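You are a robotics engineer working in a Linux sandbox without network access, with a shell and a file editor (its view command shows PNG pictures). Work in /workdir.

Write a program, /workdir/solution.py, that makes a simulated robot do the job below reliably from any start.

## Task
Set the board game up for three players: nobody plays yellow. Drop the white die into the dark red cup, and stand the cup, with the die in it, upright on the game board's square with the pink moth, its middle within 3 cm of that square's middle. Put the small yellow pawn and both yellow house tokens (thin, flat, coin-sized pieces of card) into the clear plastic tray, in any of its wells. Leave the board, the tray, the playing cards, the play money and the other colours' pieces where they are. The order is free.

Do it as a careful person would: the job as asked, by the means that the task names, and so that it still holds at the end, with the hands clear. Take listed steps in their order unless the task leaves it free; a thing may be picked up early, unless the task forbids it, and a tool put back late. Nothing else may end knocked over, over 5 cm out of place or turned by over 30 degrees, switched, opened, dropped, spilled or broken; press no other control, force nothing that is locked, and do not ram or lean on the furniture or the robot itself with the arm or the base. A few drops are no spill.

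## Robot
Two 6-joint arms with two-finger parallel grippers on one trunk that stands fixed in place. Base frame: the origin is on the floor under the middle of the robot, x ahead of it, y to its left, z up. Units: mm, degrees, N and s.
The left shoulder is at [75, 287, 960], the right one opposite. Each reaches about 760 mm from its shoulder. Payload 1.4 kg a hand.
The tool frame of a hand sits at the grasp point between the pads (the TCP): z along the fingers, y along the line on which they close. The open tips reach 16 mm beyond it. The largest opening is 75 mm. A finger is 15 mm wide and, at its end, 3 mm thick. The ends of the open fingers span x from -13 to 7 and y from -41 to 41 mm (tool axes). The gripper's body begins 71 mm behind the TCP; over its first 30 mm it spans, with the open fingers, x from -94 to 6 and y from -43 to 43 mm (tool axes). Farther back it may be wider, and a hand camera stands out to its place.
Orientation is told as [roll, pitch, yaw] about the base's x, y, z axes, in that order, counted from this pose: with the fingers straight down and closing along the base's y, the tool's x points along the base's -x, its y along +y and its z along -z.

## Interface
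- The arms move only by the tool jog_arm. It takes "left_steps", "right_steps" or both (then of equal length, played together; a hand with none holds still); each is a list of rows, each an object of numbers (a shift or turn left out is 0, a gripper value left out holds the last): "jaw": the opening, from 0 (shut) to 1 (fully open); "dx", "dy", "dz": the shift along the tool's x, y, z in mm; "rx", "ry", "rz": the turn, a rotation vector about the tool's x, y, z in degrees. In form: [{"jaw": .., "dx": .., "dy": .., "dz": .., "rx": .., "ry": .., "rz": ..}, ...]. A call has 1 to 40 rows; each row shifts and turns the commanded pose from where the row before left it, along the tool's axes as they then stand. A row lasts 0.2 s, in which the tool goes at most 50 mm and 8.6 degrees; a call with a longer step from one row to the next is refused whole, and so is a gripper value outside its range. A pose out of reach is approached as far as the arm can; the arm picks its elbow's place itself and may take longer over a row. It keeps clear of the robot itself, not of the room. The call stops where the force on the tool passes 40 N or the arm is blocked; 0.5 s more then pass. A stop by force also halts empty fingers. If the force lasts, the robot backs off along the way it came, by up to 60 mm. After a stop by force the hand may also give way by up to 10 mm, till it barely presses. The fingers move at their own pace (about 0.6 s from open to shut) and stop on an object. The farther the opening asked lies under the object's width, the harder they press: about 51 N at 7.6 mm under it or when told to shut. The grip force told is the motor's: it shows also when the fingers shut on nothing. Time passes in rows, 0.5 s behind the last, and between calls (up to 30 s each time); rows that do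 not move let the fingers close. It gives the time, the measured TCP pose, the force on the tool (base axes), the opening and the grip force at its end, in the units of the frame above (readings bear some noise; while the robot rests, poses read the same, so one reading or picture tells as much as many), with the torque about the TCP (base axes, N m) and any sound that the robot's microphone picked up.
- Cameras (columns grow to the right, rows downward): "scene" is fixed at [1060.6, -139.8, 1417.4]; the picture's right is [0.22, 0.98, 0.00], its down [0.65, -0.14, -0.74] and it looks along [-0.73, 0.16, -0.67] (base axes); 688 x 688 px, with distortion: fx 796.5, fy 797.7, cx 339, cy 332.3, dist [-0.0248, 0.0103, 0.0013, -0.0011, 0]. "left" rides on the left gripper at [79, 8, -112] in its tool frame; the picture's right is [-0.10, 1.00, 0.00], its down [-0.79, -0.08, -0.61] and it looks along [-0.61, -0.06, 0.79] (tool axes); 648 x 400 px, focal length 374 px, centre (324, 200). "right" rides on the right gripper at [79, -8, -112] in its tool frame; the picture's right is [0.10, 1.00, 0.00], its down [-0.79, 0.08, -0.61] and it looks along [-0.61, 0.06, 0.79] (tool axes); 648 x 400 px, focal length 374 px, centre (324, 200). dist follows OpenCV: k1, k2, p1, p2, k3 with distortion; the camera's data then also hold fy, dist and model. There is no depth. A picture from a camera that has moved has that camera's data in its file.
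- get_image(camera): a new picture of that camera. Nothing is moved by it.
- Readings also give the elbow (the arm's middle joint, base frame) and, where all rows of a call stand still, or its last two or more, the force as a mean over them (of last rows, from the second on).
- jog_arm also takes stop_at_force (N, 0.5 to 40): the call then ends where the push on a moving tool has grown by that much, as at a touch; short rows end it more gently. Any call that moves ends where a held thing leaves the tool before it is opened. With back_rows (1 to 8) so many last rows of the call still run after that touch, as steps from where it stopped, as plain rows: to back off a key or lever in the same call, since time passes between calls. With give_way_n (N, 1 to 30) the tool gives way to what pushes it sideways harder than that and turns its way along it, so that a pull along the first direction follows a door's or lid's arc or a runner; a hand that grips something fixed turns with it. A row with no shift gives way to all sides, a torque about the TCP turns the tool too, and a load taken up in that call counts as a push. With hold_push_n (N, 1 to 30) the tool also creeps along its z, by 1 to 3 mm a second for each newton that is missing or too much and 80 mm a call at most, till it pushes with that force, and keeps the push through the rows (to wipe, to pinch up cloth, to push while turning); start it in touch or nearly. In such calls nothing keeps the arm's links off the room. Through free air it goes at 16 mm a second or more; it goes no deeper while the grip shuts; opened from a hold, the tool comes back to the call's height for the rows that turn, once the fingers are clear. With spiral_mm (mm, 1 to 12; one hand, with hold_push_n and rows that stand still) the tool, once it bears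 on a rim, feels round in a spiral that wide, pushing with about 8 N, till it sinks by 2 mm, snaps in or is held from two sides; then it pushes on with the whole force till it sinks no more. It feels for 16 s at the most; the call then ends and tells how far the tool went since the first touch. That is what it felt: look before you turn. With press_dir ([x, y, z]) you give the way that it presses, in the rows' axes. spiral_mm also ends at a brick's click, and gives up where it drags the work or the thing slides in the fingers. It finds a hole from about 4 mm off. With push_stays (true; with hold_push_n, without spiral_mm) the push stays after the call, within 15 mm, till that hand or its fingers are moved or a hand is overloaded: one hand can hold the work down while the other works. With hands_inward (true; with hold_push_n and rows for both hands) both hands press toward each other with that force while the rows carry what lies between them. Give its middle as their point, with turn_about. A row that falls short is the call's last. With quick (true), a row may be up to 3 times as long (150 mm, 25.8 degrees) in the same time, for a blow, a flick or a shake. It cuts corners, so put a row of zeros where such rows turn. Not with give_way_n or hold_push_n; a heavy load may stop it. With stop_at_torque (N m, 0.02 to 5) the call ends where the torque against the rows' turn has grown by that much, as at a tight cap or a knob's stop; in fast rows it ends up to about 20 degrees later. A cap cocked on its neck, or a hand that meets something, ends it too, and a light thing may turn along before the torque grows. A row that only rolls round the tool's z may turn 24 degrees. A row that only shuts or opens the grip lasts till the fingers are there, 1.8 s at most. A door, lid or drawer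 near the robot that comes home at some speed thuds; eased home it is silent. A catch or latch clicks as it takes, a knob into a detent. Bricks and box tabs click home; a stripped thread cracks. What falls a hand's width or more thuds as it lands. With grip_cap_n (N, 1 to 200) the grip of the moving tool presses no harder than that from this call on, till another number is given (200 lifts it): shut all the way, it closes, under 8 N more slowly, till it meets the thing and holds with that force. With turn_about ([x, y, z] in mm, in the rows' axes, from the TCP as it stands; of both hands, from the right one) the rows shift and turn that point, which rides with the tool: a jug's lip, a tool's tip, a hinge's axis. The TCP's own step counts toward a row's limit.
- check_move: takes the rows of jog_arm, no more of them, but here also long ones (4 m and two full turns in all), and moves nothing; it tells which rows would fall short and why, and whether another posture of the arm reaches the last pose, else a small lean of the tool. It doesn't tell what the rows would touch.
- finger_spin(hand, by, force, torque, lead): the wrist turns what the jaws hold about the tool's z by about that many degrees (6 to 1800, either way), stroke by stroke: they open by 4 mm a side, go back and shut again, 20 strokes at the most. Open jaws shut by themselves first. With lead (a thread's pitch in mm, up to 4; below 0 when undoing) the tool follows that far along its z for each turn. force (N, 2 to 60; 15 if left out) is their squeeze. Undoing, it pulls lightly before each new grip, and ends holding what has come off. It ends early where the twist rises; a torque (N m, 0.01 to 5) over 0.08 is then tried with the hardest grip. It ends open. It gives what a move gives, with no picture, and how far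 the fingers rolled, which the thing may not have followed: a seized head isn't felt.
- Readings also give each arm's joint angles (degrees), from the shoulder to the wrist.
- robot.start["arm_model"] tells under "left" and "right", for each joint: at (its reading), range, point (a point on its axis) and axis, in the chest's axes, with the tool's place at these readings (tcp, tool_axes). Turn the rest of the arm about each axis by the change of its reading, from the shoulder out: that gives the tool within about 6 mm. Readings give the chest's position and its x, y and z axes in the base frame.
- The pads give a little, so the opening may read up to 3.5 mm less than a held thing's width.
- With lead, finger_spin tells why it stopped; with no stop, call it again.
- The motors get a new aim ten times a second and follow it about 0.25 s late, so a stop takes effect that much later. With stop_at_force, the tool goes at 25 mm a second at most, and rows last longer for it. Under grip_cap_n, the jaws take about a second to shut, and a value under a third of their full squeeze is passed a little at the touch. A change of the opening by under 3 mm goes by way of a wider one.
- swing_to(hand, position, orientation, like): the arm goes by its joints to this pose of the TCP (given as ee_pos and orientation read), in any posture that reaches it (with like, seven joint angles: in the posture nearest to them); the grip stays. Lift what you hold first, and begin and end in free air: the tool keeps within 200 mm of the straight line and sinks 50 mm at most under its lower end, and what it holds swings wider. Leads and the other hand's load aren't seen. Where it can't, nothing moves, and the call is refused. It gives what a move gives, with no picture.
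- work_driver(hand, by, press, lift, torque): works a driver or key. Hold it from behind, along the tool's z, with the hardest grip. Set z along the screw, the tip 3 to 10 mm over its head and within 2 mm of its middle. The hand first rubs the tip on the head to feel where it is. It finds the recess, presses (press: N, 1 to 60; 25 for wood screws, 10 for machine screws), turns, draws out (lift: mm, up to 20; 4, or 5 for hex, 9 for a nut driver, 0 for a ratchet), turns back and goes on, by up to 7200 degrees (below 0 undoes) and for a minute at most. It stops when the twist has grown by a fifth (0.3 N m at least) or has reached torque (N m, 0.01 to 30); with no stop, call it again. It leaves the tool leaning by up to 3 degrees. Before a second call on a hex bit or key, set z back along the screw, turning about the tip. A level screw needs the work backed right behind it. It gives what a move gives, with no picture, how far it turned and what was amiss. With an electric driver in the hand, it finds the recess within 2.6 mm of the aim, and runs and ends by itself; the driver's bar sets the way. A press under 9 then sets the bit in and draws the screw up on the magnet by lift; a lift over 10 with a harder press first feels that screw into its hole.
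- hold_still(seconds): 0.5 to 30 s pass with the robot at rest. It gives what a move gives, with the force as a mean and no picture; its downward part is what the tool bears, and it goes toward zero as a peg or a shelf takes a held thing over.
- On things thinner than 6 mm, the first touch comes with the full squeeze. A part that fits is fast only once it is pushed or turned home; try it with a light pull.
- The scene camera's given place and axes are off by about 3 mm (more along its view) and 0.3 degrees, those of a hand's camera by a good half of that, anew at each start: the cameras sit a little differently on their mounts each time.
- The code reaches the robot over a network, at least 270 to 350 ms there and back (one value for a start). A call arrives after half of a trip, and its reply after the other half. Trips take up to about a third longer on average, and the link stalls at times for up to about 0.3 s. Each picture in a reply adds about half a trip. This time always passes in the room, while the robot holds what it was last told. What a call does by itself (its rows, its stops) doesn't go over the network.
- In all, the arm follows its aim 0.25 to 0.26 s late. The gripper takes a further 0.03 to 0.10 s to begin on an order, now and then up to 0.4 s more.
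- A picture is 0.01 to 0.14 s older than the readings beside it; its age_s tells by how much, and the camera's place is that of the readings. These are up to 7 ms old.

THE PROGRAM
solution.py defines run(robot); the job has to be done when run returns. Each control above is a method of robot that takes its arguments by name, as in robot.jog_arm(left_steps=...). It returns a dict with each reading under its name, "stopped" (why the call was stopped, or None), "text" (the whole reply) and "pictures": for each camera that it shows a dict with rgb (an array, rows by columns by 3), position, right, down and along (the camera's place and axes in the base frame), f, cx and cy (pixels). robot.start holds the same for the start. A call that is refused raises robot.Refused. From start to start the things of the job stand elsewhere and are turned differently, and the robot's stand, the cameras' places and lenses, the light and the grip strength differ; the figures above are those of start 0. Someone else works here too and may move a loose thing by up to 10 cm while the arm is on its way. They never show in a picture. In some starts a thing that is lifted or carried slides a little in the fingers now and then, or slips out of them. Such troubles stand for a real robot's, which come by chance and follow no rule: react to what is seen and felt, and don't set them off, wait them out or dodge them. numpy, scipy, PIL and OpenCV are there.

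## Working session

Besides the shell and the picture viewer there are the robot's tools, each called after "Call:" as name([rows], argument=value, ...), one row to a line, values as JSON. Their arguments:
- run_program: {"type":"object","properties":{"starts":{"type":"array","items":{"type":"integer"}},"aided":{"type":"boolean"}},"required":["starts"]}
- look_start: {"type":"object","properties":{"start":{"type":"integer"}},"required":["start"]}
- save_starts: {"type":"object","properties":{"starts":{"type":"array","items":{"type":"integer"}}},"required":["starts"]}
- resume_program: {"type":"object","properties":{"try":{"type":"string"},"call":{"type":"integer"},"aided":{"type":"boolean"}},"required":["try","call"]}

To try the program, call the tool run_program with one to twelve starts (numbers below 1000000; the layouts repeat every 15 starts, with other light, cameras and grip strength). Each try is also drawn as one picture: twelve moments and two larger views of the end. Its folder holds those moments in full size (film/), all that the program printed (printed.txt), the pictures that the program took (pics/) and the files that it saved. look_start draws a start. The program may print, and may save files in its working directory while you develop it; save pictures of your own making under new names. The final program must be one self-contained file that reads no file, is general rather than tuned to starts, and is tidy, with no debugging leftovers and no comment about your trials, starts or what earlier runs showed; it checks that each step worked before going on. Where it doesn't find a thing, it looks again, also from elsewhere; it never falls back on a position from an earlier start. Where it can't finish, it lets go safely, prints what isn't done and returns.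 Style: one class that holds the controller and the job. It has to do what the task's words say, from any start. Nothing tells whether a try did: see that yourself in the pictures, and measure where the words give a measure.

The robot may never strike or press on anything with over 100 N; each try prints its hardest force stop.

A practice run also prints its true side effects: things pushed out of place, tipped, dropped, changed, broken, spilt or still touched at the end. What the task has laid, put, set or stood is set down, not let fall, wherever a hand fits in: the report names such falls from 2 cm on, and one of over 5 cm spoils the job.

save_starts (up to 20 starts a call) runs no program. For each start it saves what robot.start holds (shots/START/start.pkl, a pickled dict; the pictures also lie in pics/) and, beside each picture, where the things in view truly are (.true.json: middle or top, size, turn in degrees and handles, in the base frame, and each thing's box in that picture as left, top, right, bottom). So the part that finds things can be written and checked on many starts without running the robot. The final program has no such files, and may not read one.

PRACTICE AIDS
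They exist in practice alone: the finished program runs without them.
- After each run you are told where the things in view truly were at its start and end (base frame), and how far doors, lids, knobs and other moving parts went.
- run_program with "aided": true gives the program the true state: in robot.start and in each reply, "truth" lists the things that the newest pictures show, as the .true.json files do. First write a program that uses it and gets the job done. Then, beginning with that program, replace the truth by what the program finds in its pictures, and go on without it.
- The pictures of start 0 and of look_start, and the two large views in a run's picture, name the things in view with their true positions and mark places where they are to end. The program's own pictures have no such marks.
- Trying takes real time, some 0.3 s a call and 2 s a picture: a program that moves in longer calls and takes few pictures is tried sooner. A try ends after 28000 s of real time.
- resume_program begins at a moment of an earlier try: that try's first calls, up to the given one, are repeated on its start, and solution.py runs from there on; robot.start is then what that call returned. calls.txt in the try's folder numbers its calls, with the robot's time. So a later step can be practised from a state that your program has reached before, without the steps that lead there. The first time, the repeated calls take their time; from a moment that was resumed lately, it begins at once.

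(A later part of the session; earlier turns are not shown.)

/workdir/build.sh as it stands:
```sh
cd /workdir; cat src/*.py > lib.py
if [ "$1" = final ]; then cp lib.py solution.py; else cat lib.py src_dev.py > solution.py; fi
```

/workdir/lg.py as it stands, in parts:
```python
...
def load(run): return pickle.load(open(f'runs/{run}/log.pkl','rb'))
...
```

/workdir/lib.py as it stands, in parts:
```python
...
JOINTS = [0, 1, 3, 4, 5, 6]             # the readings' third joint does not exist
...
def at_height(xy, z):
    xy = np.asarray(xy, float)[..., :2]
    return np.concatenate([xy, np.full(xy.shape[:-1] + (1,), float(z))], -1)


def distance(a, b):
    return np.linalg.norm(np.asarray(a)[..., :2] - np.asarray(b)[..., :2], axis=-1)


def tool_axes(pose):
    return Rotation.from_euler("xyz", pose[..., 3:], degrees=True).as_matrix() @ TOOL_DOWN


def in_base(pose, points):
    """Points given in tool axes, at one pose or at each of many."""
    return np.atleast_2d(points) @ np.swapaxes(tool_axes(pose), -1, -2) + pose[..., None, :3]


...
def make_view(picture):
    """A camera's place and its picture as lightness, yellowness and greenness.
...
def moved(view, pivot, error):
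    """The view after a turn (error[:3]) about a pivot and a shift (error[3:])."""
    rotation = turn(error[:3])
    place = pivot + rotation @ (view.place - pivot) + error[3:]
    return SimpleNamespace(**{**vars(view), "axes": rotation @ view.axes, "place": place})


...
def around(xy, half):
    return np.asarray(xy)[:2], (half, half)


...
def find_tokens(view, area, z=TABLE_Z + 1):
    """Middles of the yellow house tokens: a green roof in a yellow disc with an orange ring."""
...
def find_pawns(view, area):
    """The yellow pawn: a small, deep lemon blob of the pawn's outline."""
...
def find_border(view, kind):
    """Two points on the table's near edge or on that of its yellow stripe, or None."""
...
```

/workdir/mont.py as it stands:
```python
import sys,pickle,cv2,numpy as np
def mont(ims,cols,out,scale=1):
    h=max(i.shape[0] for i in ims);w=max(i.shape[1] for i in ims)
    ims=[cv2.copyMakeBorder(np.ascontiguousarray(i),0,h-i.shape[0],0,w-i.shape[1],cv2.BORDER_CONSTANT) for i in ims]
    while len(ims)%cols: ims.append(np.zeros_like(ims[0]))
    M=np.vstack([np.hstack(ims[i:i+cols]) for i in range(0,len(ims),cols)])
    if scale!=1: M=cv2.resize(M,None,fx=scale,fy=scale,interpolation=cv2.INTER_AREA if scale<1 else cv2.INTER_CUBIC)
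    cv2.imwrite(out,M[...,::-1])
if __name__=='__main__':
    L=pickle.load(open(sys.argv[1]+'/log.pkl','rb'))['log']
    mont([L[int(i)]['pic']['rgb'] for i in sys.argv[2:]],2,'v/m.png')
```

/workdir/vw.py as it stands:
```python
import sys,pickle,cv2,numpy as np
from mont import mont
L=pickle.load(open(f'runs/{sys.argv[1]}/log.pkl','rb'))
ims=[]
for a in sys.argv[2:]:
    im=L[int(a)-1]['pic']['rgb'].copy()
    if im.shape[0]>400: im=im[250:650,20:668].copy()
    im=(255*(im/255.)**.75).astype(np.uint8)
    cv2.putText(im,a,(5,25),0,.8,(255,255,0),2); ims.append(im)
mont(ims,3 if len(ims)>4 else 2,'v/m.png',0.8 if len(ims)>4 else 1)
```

```bash
cd /workdir; sed -n 1,34p runs/040_start1/dev.txt | cut -c1-330; python - <<'E'
import pickle,numpy as np
np.set_printoptions(precision=1,suppress=True,linewidth=200)
ev,slots,model=pickle.load(open('runs/040_start1/ev.pkl','rb'))
for e in ev:
    if e[0]=='look':
        print('look',e[1],e[2],*e[3:5])
        if e[2]>9: break
    elif e[0]=='abs': print('    miss',e[4],'noise %.1f sur %.1f'%(e[3],e[5]),'slots',[i for i in np.flatnonzero(np.abs(e[1]).sum(0)) if i>=60][:4])
E
python vw.py 040_start1 5 6 7 8
```

```text
[1 scene t=3.0] 
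     cup[ 474. -116.] s0.91 e[ 5.7 -9.4] | moth[ 551. -227.] s0.54 e[ 6.5 -7.5] | tray[617. 181.]127 s0.82 e[  5.2 -10.4] | token[413. 142.] s0.63 e[  6. -11.] | token[417. 298.] s0.60 e[  4.6 -11.4] | pawn[431.  43.]89 s0.80 e[  5.6 -10. ] | die[463.   6.]75 s0.86 e[ 5.9 -9.9]   unseen: [] 6.5s
Setback? shove [416.6 297.6] [550. 310.]
[2 left t=13.2] [401. 297. 889.   0.  -0.   0.]
     token[408. 150.] s1.08 e[ 1.5 -3.4] | token[413. 306.] s1.08 e[ 1.1 -3.5]   unseen: ['cup', 'moth', 'tray', 'pawn', 'die'] 2.0s
[3 left t=19.0] [418. 303. 796.  -0.  -1.   0.]
     token[409. 151.] s1.27 e[ 2.  -2.4] | token[413. 306.] s1.35 e[ 1.3 -2.6]   unseen: ['cup', 'moth', 'tray', 'pawn', 'die'] 2.4s
== slide token [413.3 306.4] [1. 0.]
  lower left [413.3 306.4 757.5   0.    0.    0. ] miss [-1.6  1.1 -0.4 -0.   0.3 -0.2] lag [ 1.  -2.5  3.6 -0.3 -0.  -0.2] True
  touch [ 0.1  0.4 -1.1 -0.  -0.  -0. ] lag 12.5
[4 left t=35.6] [478. 309. 815.   0.   5.  -0.]
     token[471. 307.] s1.28 e[-0.6 -3.5]   unseen: ['cup', 'moth', 'tray', 'token', 'pawn', 'die'] 1.9s
[5 left t=44.7] [474. 309. 795.   1.  -0. -60.]
     token[408. 151.] s1.05 e[ 1.1 -2.3] | token[472. 307.] s1.40 e[-0.3 -4.3]   unseen: ['cup', 'moth', 'tray', 'pawn', 'die'] 2.1s
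== slide token [471.7 306.7] [1. 0.]
  lower left [471.7 306.7 757.5   0.    0.  -60. ] miss [-1.5 -2.3 -0.6 -0.5  0.4 -0.5] lag [-0.7 -0.6  1.8  0.1  0.3 -0.1] True
  touch [ 0.5  0.6 -3.2 -0.  -0.   0.1] lag 13.6
[6 left t=61.9] [553. 304. 817.  -1.   1. -60.]
     token[407. 150.] s1.08 e[ 0.2 -2.7] | token[553. 308.] s1.33 e[ 0.8 -3.7]   unseen: ['cup', 'moth', 'tray', 'pawn', 'die'] 2.7s
Setback? shove [413. 142.] [440. 210.]
[7 left t=69.9] [403. 163. 882.  -1.   2. -60.]
     token[375. 162.] s1.03 e[-31.8   8.8] | pawn[392.  70.]89 s0.82 e[-33.2  16.8]   unseen: ['cup', 'moth', 'tray', 'pawn', 'die', 'token'] 2.2s
[8 left t=76.0] [380. 159. 794.   1.  -0. -60.]
        unseen: ['cup', 'moth', 'tray', 'pawn', 'die', 'token', 'token', 'pawn'] 2.3s
== slide token [375.2 161.8] [0.8 0.6]
  lower left [375.2 161.8 757.5   0.    0.  -60. ] miss [-0.1 -0.3  1.1  0.1 -0.4  0.1] lag [ 2.2 -1.8  2.4  0.3 -0.5 -0.1] True
  touch [ 0.6 -0.9 -3.1  0.1 -0.1  0. ] lag 14.3
[9 left t=93.9] [398. 195. 818. -10.   0. -59.]
        unseen: ['cup', 'moth', 'tray', 'pawn', 'die', 'token', 'pawn'] 2.0s
Setback? shove lost
==== job
[10 scene t=105.3] 
     cup[ 467. -111.] s0.93 e[-1.2 -4. ] | moth[ 545. -222.] s1.00 e[-0.1 -2.9] | tray[613. 187.]127 s0.82 e[ 0.9 -4.4] | token[553. 310.] s0.67 e[ 1. -2.] | token[407. 150.] s0.62 e[ 0. -3.] | pawn[424.  50.]90 s0.80 e[-0.7 -3. ] | die[457.  12.]75 s0.87 e[-0.1 -3.6]   unseen: [] 6.1s
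== pick token
look scene 1
    miss [635.1] noise 0.7 sur 1.3 slots [np.int64(60), np.int64(61)]
    miss [-2.4] noise 0.7 sur 0.0 slots [np.int64(60), np.int64(61)]
    miss [386.5] noise 1.2 sur 0.8 slots [np.int64(62), np.int64(63)]
    miss [1.8] noise 1.2 sur 0.0 slots [np.int64(62), np.int64(63)]
    miss [0. 0.] noise 4.2 sur 0.0 slots [np.int64(64), np.int64(65)]
    miss [0. 0.] noise 3.6 sur 0.0 slots [np.int64(66), np.int64(67)]
    miss [0. 0.] noise 3.6 sur 0.0 slots [np.int64(68), np.int64(69)]
    miss [0. 0.] noise 1.0 sur 0.0 slots [np.int64(70), np.int64(71)]
    miss [0. 0.] noise 1.0 sur 0.0 slots [np.int64(72), np.int64(73)]
    miss [0. 0.] noise 1.8 sur 0.0 slots [np.int64(74), np.int64(75)]
    miss [0. 0.] noise 1.4 sur 0.0 slots [np.int64(76), np.int64(77)]
look left 2 [401.  297.2 888.8   0.   -0.1   0.4] [ 0.4 27.3  0.  91.5 61.1 90.   0.8]
    miss [-16.8] noise 0.7 sur 0.7 slots [np.int64(60), np.int64(61)]
    miss [33.1] noise 0.7 sur 2.0 slots [np.int64(60), np.int64(61)]
    miss [-6.6] noise 1.2 sur 0.9 slots [np.int64(62), np.int64(63)]
    miss [1.3] noise 1.2 sur 0.3 slots [np.int64(62), np.int64(63)]
    miss [ 0.4 10.5] noise 0.5 sur 1.3 slots [np.int64(70), np.int64(71)]
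    miss [ 1.2 -0.6] noise 0.4 sur 0.8 slots [np.int64(72), np.int64(73)]
look left 3 [417.7 305.3 795.7   1.2  -2.9  -3.5] [ 0.  36.3  0.  99.9 40.9 91.  -3.4]
    miss [0.] noise 1.2 sur 0.0 slots [np.int64(62), np.int64(63)]
    miss [0.3] noise 1.2 sur 0.2 slots [np.int64(62), np.int64(63)]
    miss [0.5 1.8] noise 0.4 sur 1.1 slots [np.int64(72), np.int64(73)]
    miss [0.3 0.7] noise 0.4 sur 0.5 slots [np.int64(70), np.int64(71)]
look left 4 [478.  311.9 814.    1.2   2.8  -4. ] [-0.6 52.8  0.  66.6 63.3 91.4 -4.6]
    miss [0.8] noise 0.7 sur 0.3 slots [np.int64(60), np.int64(61)]
    miss [3.2] noise 0.7 sur 1.0 slots [np.int64(60), np.int64(61)]
    miss [ 0. -0.] noise 0.4 sur 0.0 slots [np.int64(78), np.int64(79)]
look left 5 [474.6 311.2 795.1   3.6  -0.4 -63.3] [  4.3  42.7   0.   89.2  44.8  91.6 -59.1]
    miss [5.8] noise 0.7 sur 2.5 slots [np.int64(60), np.int64(61)]
    miss [1.2] noise 0.7 sur 1.1 slots [np.int64(60), np.int64(61)]
    miss [0.9] noise 1.2 sur 0.4 slots [np.int64(62), np.int64(63)]
    miss [0.4] noise 1.2 sur 0.2 slots [np.int64(62), np.int64(63)]
    miss [ 0.4 -2.4] noise 0.4 sur 1.5 slots [np.int64(78), np.int64(79)]
    miss [-0.6 -1.4] noise 0.5 sur 0.8 slots [np.int64(70), np.int64(71)]
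look left 6 [554.2 307.  818.8   1.3   1.1 -63.5] [  4.1  65.6   0.   40.6  73.2  91.6 -59.4]
    miss [3.8] noise 0.7 sur 1.9 slots [np.int64(60), np.int64(61)]
    miss [0.4] noise 0.7 sur 0.4 slots [np.int64(60), np.int64(61)]
    miss [ 0. -0.] noise 0.4 sur 0.0 slots [np.int64(80), np.int64(81)]
    miss [ 1.7 -1.6] noise 0.5 sur 1.4 slots [np.int64(70), np.int64(71)]
look left 7 [404.4 164.4 882.3   1.6   1.3 -63.1] [ 26.5  32.    0.   86.   62.   92.1 -36.6]
    miss [-0.  0.] noise 0.4 sur 0.0 slots [np.int64(82), np.int64(83)]
    miss [-0.  0.] noise 0.9 sur 0.0 slots [np.int64(84), np.int64(85)]
look left 8 [381.3 161.1 794.3   3.   -1.3 -63.7] [ 28.3  33.6   0.  105.2  38.5  91.7 -35.3]
look left 9 [399.1 196.9 818.   -7.2  -0.4 -62.4] [ 19.2  37.3   0.   93.   54.3  84.5 -43.5]
    miss [2.7] noise 0.7 sur 0.8 slots [np.int64(60), np.int64(61)]
    miss [-0.6] noise 0.7 sur 0.6 slots [np.int64(60), np.int64(61)]
    miss [-1.2] noise 1.2 sur 0.6 slots [np.int64(62), np.int64(63)]
    miss [0.2] noise 1.2 sur 0.1 slots [np.int64(62), np.int64(63)]
look scene 10
```

View /workdir/v/m.png

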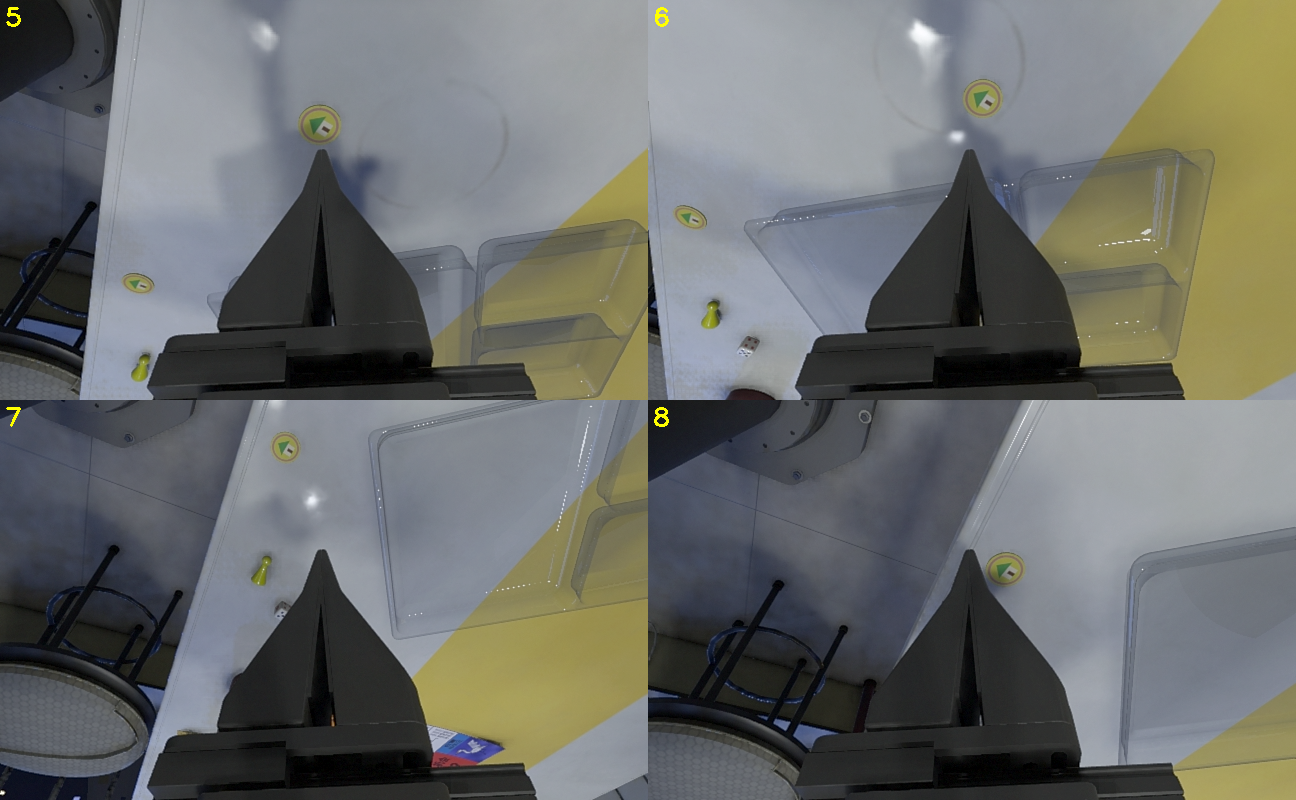

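```bash
cd /workdir; cat lg.py | head -30; python - <<'E'
from lg import *
import pickle
np.set_printoptions(precision=1,suppress=True,linewidth=200)
L=pickle.load(open('runs/040_start1/log.pkl','rb'))
ev,slots,model=pickle.load(open('runs/040_start1/ev.pkl','rb'))
P={e[2]:e for e in ev if e[0]=='look'}
for n in (5,6,7,8,9):
    l=L[n-1]; p=l['pic']; v=make_view(p)
    pose=P[n][3]; cam=in_base(pose,(79,8,-112))[0]
    print(n,'age',p.get('age_s'),'pic pos',np.array(p['position']),'from reading',cam,'corrected',l['place'],'cmd',P[n][5],'read',pose)
    print('   along',np.array(p['along']).round(3)*100,tool_axes(pose)@[-.61,-.06,.79]*100, l['axes'][:,2]*100)
    for z in (741,):
        print('   raw finds',[t.xy for t in find_tokens(v,around(pose,220))],[t.xy for t in find_pawns(v,around(pose,220))], find_border(v,'edge'),find_border(v,'stripe'))
    T=l['truth']['things'] if isinstance(l['truth'],dict) else l['truth']
    print('   truth',[t['centre'] for t in T if t['name'] in('yellow house token','yellow pawn')])
E
```

```text
import pickle,numpy as np,cv2
from lib import *
from mont import mont
np.set_printoptions(precision=2,suppress=True,linewidth=220)
def load(run): return pickle.load(open(f'runs/{run}/log.pkl','rb'))
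def view_of(l):
    v=make_view(l['pic']); v.place=l['place']; v.axes=l['axes']; v.clear=l['clear'].copy(); return v
def crop(l,p,r=30,f=5):
    u=project(view_of(l),p).astype(int); im=np.pad(l['pic']['rgb'],((r,r),(r,r),(0,0)))
    u=np.clip(u,0,np.array(l['pic']['rgb'].shape[1::-1])-1)
    return cv2.resize((255*(im[u[1]:u[1]+2*r,u[0]:u[0]+2*r]/255.)**.75).astype(np.uint8),None,fx=f,fy=f,interpolation=cv2.INTER_CUBIC)
5 age 0.031 pic pos [439.5 382.9 908.4] from reading [439.6 382.9 906.8] corrected [439.3 380.4 908.6] cmd [472.2 310.2 790.6   2.8  -0.1 -63.8] read [474.6 311.2 795.1   3.6  -0.4 -63.3]
   along [ 26.6 -55.4 -78.9] [ 26.7 -55.5 -78.8] [ 26.8 -55.4 -78.9]
   raw finds [array([477. , 307.8]), array([404.4, 162.2])] [] [[376.2 152.3]
 [382.8 284. ]] [[641.2 235.7]
 [649.7 324. ]]
   truth [[425.0, 53.0, 745.0], [407.0, 153.0, 740.0], [472.0, 311.0, 740.0]]
6 age 0.047 pic pos [525.  377.7 934.3] from reading [524.8 378.2 932.4] corrected [523.9 376.  932.1] cmd [556.5 307.9 828.2   2.    0.8 -63.5] read [554.2 307.  818.8   1.3   1.1 -63.5]
   along [ 22.7 -55.1 -80.3] [ 22.8 -55.1 -80.3] [ 22.9 -55.5 -80. ]
   raw finds [array([561., 310.]), array([411. , 169.4])] [] None [[638.2 252.8]
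 [645.5 352. ]]
   truth [[425.0, 53.0, 745.0], [407.0, 153.0, 740.0], [552.0, 312.0, 740.0]]
7 age 0.047 pic pos [374.9 234.5 998. ] from reading [374.2 234.8 996.2] corrected [374.7 231.8 998.4] cmd [404.6 164.5 887.4   2.8   0.2 -62.9] read [404.4 164.4 882.3   1.6   1.3 -63.1]
   along [ 23.9 -54.8 -80.1] [ 23.4 -54.5 -80.5] [ 23.5 -54.1 -80.8]
   raw finds [array([382.8, 166. ])] [] [[ 338.6 -112. ]
 [ 351.6  110.1]] [[578.1  49.8]
 [591.8 202.2]]
   truth [[425.0, 53.0, 745.0], [407.0, 153.0, 740.0], [552.0, 312.0, 740.0]]
8 age 0.023 pic pos [347.  235.4 906.5] from reading [347.1 235.1 904.7] corrected [346.8 232.4 907.3] cmd [376.3 163.7 790.7   2.5  -0.9 -63.3] read [381.3 161.1 794.3   3.   -1.3 -63.7]
   along [ 26.  -57.2 -77.8] [ 26.2 -57.1 -77.8] [ 25.7 -56.2 -78.6]
   raw finds [array([412.1, 138.7])] [] [[382.1 159.7]
 [384.4 196.3]] None
   truth [[425.0, 53.0, 745.0], [407.0, 153.0, 740.0], [552.0, 312.0, 740.0]]
9 age 0.025 pic pos [382.  277.6 930. ] from reading [381.6 277.8 927.6] corrected [381.  275.7 929.5] cmd [402.9 192.4 825.4  -7.   -1.1 -62.3] read [399.1 196.9 818.   -7.2  -0.4 -62.4]
   along [ 14.2 -61.9 -77.2] [ 14.5 -61.9 -77.2] [ 14.4 -61.8 -77.3]
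   raw finds [] [] [[371.3  18.7]
 [381.7 178. ]] None
   truth [[425.0, 53.0, 745.0], [407.0, 153.0, 740.0], [552.0, 312.0, 740.0]]
```

```bash
cd /workdir; cat > a13.py <<'E'
from lg import *
import pickle,sys
from scipy.optimize import least_squares
np.set_printoptions(precision=1,suppress=True,linewidth=200)
def fit(run,ns=None):
  L=pickle.load(open(f'runs/{run}/log.pkl','rb'))
  ev,slots,model=pickle.load(open(f'runs/{run}/ev.pkl','rb'))
  P={e[2]:e for e in ev if e[0]=='look'}
  T0=L[0]['truth']['things'] if isinstance(L[0]['truth'],dict) else L[0]['truth']
  mx=[t['top'][0] for t in T0 if 'moth square' in t['name']][0]
  for n in ns or P:
    l=L[n-1]
    if l['cam']=='scene': continue
    v=make_view(l['pic']); v.clear=l['clear']; v.stripe_x=mx+84.5; pose=P[n][3]
    T=l['truth']['things'] if isinstance(l['truth'],dict) else l['truth']
    obs=[]
    for name,f,z in (('yellow house token',find_tokens,741),('yellow pawn',find_pawns,745.5),('die',find_dice,753)):
        tt=[np.array(t['centre']) for t in T if t['name']==name and t['centre'][2]<748]
        for d in f(v,around(pose,220)):
            if tt:
                t=min(tt,key=lambda t:distance(t,d.xy))
                if distance(t,d.xy)<50: obs.append((at_height(d.xy,z),t[:2],z+(t[2]-740 if name.endswith('token') else 0),[0,1]))
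    for kind,x in (('stripe',mx+84.5),('edge',mx-167)):
        b=find_border(v,kind)
        if b is not None:
            for p in b: obs.append((at_height(p,740),np.array([x,0]),740,[0]))
    def res(e):
        w=moved(v,pose[:3],e); out=[]
        for p,t,z,idx in obs:
            ray=w.axes@((p-v.place)@v.axes); q=w.place+ray*(z-w.place[2])/ray[2]; out+=list((q[:2]-t)[idx])
        return np.r_[out,e[:3]/5,e[3:]/6]
    r=least_squares(res,np.zeros(6))
    print(run,n,'pose',pose.round(0),'j',P[n][4][JOINTS].round(0),'| turn',r.x[:3],'shift',r.x[3:],'n',len(r.fun)-6,'res %.1f'%np.abs(r.fun[:-6]).max(initial=0))
if __name__=='__main__':
    for r in sys.argv[1:]: fit(r)
E
python a13.py 040_start1 040_start6 | cut -c5-220
```

```text
start1 2 pose [401. 297. 889.   0.  -0.   0.] j [ 0. 27. 92. 61. 90.  1.] | turn [-1.8  2.6  3.3] shift [ 0.4  1.9 -1.3] n 8 res 0.6
start1 3 pose [418. 305. 796.   1.  -3.  -4.] j [  0.  36. 100.  41.  91.  -3.] | turn [-2.4  2.3  2.9] shift [-0.3 -0.  -2.1] n 6 res 0.7
start1 4 pose [478. 312. 814.   1.   3.  -4.] j [-1. 53. 67. 63. 91. -5.] | turn [-2.   2.6  2.8] shift [ 0.2  1.4 -1.1] n 4 res 0.0
start1 5 pose [475. 311. 795.   4.  -0. -63.] j [  4.  43.  89.  45.  92. -59.] | turn [-1.3  3.2  3.2] shift [-2.   3.1 -2. ] n 8 res 0.3
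start1 6 pose [554. 307. 819.   1.   1. -64.] j [  4.  66.  41.  73.  92. -59.] | turn [-0.8  3.2  3.5] shift [-4.1  1.8 -2.4] n 6 res 0.2
start1 7 pose [404. 164. 882.   2.   1. -63.] j [ 26.  32.  86.  62.  92. -37.] | turn [-2.7 -3.   3.3] shift [15.8 -3.6  9.5] n 8 res 1.2
start1 8 pose [381. 161. 794.   3.  -1. -64.] j [ 28.  34. 105.  38.  92. -35.] | turn [0. 0. 0.] shift [0. 0. 0.] n 0 res 0.0
start1 9 pose [399. 197. 818.  -7.  -0. -62.] j [ 19.  37.  93.  54.  84. -44.] | turn [0.  2.  3.4] shift [-2.1  0.   0. ] n 2 res 0.1
start1 11 pose [555. 297. 890.  -3.  -1. 101.] j [-4. 51. 52. 75. 92. 97.] | turn [-2.   2.4  3.3] shift [-1.3  2.1 -1. ] n 6 res 0.2
start1 12 pose [558. 309. 795.  -3.  -1. 102.] j [-6. 55. 66. 56. 92. 96.] | turn [-2.1  2.7  3. ] shift [ 0.2 -1.3 -0.8] n 6 res 0.1
start1 14 pose [529. 170. 798.  -2.  -1.  87.] j [11. 54. 68. 56. 91. 98.] | turn [-0.7  3.1  3.4] shift [-0.6  5.6 -2. ] n 8 res 0.2
start1 16 pose [390. 147. 884.   1.  -3.  12.] j [22. 29. 89. 60. 93. 34.] | turn [-0.4  3.   3.3] shift [-0.3  7.7 -1.1] n 12 res 0.6
start1 17 pose [409. 145. 790.  -1.  -4.  12.] j [21. 40. 96. 41. 91. 33.] | turn [-0.7  2.5  2.6] shift [-0.9  6.2 -2.4] n 8 res 0.8
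start1 19 pose [547. 136. 803.   1. -32.  -3.] j [ 21.  44.  87.  18. 101.  15.] | turn [-0.8  4.5  2.2] shift [-8.4  3.9 -4.1] n 4 res 0.3
start6 2 pose [440. 339. 886.  -0.  -0.  60.] j [-11.  33.  84.  63.  90.  49.] | turn [0.2 0.1 3.5] shift [ 2.   2.3 -0.6] n 6 res 0.1
start6 3 pose [445. 351. 795.  -1.  -1.  57.] j [-12.  41.  92.  46.  90.  45.] | turn [0.  0.4 3.3] shift [ 3.2 -0.3  0.2] n 6 res 0.1
start6 4 pose [497. 412. 815.  -1.   3.  56.] j [-19.  58.  56.  68.  88.  37.] | turn [0.4 0.8 3.5] shift [ 3.7 -1.1 -1.3] n 6 res 0.2
start6 5 pose [494. 401. 796.  -1.   1. 106.] j [-19.  47.  82.  51.  89.  87.] | turn [0.  0.8 3.5] shift [ 3.9  1.1 -0.1] n 6 res 0.2
start6 6 pose [543. 454. 814.   1.   2. 106.] j [-23.  67.  40.  75.  89.  83.] | turn [0.3 0.6 3.6] shift [ 3.2  1.1 -1.3] n 6 res 0.2
start6 7 pose [543. 445. 796.  -1. -30.  47.] j [-14.  46.  86.  22. 105.  29.] | turn [-2.8 -0.3  1.3] shift [ 1.3 -0.9  0.1] n 4 res 0.1
start6 8 pose [549. 474. 815.   1. -29.  36.] j [-18.  46.  79.  27. 100.  16.] | turn [-3.   0.4  1.4] shift [ 0.6 -0.9 -0.4] n 4 res 0.1
start6 9 pose [560. 476. 802.   2. -31.  26.] j [-18.  48.  81.  21.  96.   7.] | turn [-3.3  0.3  0.6] shift [ 1.1 -2.8 -0.7] n 4 res 0.1
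start6 10 pose [545. 469. 814.   2. -34.  15.] j [-19.  41.  91.  14.  90.  -3.] | turn [-2.6  0.7 -0.2] shift [-0.7 -2.9 -1.5] n 2 res 0.1
start6 11 pose [376.  79. 889.   2.   0. -14.] j [33. 37. 76. 68. 92. 20.] | turn [ 1.1 -0.8  3.8] shift [-0.  -0.5 -2.2] n 10 res 0.7
start6 12 pose [397.  71. 796.  -1.  -1. -13.] j [32. 47. 81. 51. 90. 19.] | turn [0.5 0.6 3.4] shift [ 0.6  0.5 -2.2] n 8 res 0.6
start6 13 pose [475.  77. 821.  -1.   2. -14.] j [26. 71. 30. 81. 88. 13.] | turn [-0.2  0.1  1.8] shift [-0.7  2.3 -0.4] n 4 res 0.1
start6 15 pose [ 471.   91.  889.    1.   -0. -123.] j [ 32.  44.  65.  70.  90. -91.] | turn [2.8 0.4 2.6] shift [-0.4  0.6 -0.4] n 6 res 0.1
start6 16 pose [ 468.   70.  798.    2.   -1. -123.] j [ 35.  51.  74.  54.  89. -89.] | turn [3.2 0.8 1.7] shift [-1.5  3.5 -1.9] n 6 res 0.2
start6 17 pose [ 444.   28.  816.    0.    0. -123.] j [ 41.  52.  66.  61.  90. -82.] | turn [2.8 0.9 2. ] shift [-2.3  1.5 -2.1] n 6 res 0.3
start6 19 pose [427.  27. 888.  -1.  -1.  12.] j [33. 53. 48. 78. 90. 45.] | turn [ 0.5 -0.1  3.1] shift [ 0.5  2.  -0.2] n 10 res 0.3
start6 20 pose [444.  30. 792.  -1.  -0.  12.] j [31. 61. 55. 63. 89. 43.] | turn [-0.1  1.1  2.8] shift [-0.5 -0.3  0.5] n 6 res 0.1
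start6 21 pose [513. 259. 826.  -1. -18.  -2.] j [ 5. 40. 86. 36. 90.  2.] | turn [-1.8  0.4  1.6] shift [-1.9  0.4 -0.9] n 4 res 0.1
start6 23 pose [468. 454. 878.  -1. -24.  -3.] j [-22.  28.  93.  37.  80. -24.] | turn [-1.7  0.7  3. ] shift [-0.4 -1.6 -1.2] n 6 res 0.2
start6 24 pose [458. 455. 874.   2. -31.   6.] j [-22.  21. 107.  22.  83. -14.] | turn [-2.5  0.5  2.2] shift [-0.9  0.2 -0.6] n 4 res 0.1
start6 25 pose [545. 470. 801.   2. -32.   6.] j [-20.  44.  88.  16.  85. -12.] | turn [-1.3  0.7 -0.2] shift [-0.8 -1.8 -1.1] n 2 res 0.1
start6 26 pose [511. 457. 818.   4. -34.   5.] j [-20.  34. 103.   8.  86. -12.] | turn [-2.   1.1 -0.2] shift [-1.  -2.1 -1.3] n 2 res 0.1
start6 28 pose [526. 445. 891.  -0.   0. 116.] j [-22.  52.  50.  78.  90.  94.] | turn [0.5 0.4 3.4] shift [ 1.8  2.2 -0.4] n 6 res 0.2
start6 29 pose [522. 456. 793.  -1.   0. 117.] j [-24.  56.  64.  59.  90.  93.] | turn [0.2 0.5 3.3] shift [ 3.   0.6 -0.5] n 6 res 0.1
start6 31 pose [530. 296. 797.   1.   1.  86.] j [-5. 56. 65. 60. 89. 81.] | turn [0.5 0.5 3.6] shift [ 3.2  1.5 -0.9] n 8 res 0.3
```

```bash
cd /workdir; python - <<'E'
import re,glob,numpy as np
tot=0
for f in sorted(glob.glob('runs/*/dev.txt')):
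    lines=open(f).read().split('\n')
    for a,b in zip(lines,lines[1:]):
        if re.match(r'\[\d+ (left|right)',a):
            E=[(k,np.array(e.split(),float)) for k,e in re.findall(r'(?:^\s+|\| )(token|pawn|die|cup)\[[^\]]*\]\S* s\S+ e\[([^\]]*)\]',b)]
            if not E: continue
            tot+=1
            if min(np.hypot(*e) for k,e in E)>13: print(f[5:-8],a,[(k,e.round().tolist()) for k,e in E])
print(tot)
E
sed -n 18,30p runs/040_start1/calls.txt; ls runs/040_start1/pics | head -20; cat runs/040_start1/pics/*_left.json | head -0; grep -c "" runs/040_start1/calls.txt
```

```text
011_start16 [4 left t=37.4] [ 465. -112.  852.   -0.  -30.  -30.] [('cup', [5.0, -18.0])]
011_start16 [8 left t=90.4] [ 471. -117.  853.    0.  -30.  -45.] [('cup', [1.0, -16.0])]
011_start20 [5 left t=44.1] [389. -89. 855.  -0. -19. -30.] [('cup', [8.0, -12.0])]
016_start24 [2 left t=14.8] [354.  10. 885.  -0.  -6.  40.] [('token', [-5.0, -15.0]), ('pawn', [-5.0, -14.0]), ('die', [-5.0, -16.0])]
016_start24 [3 left t=21.6] [368.  14. 796.  -1.  -6.  35.] [('token', [-5.0, -14.0]), ('pawn', [-4.0, -14.0]), ('die', [-4.0, -15.0])]
016_start24 [4 left t=40.8] [ 390. -100.  854.    1.  -18.  -31.] [('cup', [-0.0, -25.0])]
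016_start24 [5 left t=43.0] [ 396. -107.  854.    0.  -19.  -30.] [('cup', [-1.0, -24.0])]
016_start25 [4 left t=42.7] [427. -69. 852.   0. -18. -30.] [('cup', [4.0, -14.0])]
016_start25 [44 left t=464.8] [376.  20. 923.   1.   1.   0.] [('die', [36.0, 220.0])]
016_start25 [58 left t=602.1] [375.  21. 920.   1.   1.  -0.] [('die', [41.0, 221.0]), ('die', [0.0, 219.0])]
016_start25 [65 left t=674.8] [380.  19. 922.   1.   1.  -0.] [('die', [0.0, 216.0]), ('die', [52.0, 220.0])]
016_start25 [72 left t=742.2] [376.  18. 919.   1.   1.   0.] [('die', [0.0, 217.0]), ('die', [42.0, 220.0])]
016_start25 [79 left t=810.9] [376.  21. 923.   1.   1.   0.] [('die', [2.0, 220.0]), ('die', [53.0, 224.0]), ('die', [28.0, 222.0])]
016_start29 [5 left t=45.0] [ 369. -124.  853.    0.  -18.  -30.] [('cup', [8.0, -14.0])]
016_start29 [6 left t=47.8] [ 379. -132.  842.    0.  -23.  -45.] [('cup', [8.0, -14.0])]
040_start1 [7 left t=69.9] [403. 163. 882.  -1.   2. -60.] [('token', [-32.0, 9.0]), ('pawn', [-33.0, 17.0])]
576
18 44.7 s jog_arm
19 45.0 s get_image
20 49.0 s jog_arm
21 50.7 s jog_arm
22 51.9 s jog_arm
23 53.1 s jog_arm
24 54.4 s jog_arm
25 59.8 s jog_arm
26 61.9 s jog_arm
27 62.2 s get_image
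28 67.5 s jog_arm
29 69.9 s jog_arm
30 70.2 s get_image
000_left.json
000_left.png
000_right.json
000_right.png
000_scene.json
000_scene.png
003_scene.json
003_scene.png
006_left.json
006_left.png
010_left.json
010_left.png
019_left.json
019_left.png
024_left.json
024_left.png
035_left.json
035_left.png
039_left.json
039_left.png
101
```

```bash
cd /workdir; sh build.sh
```

```text
(no output)
```

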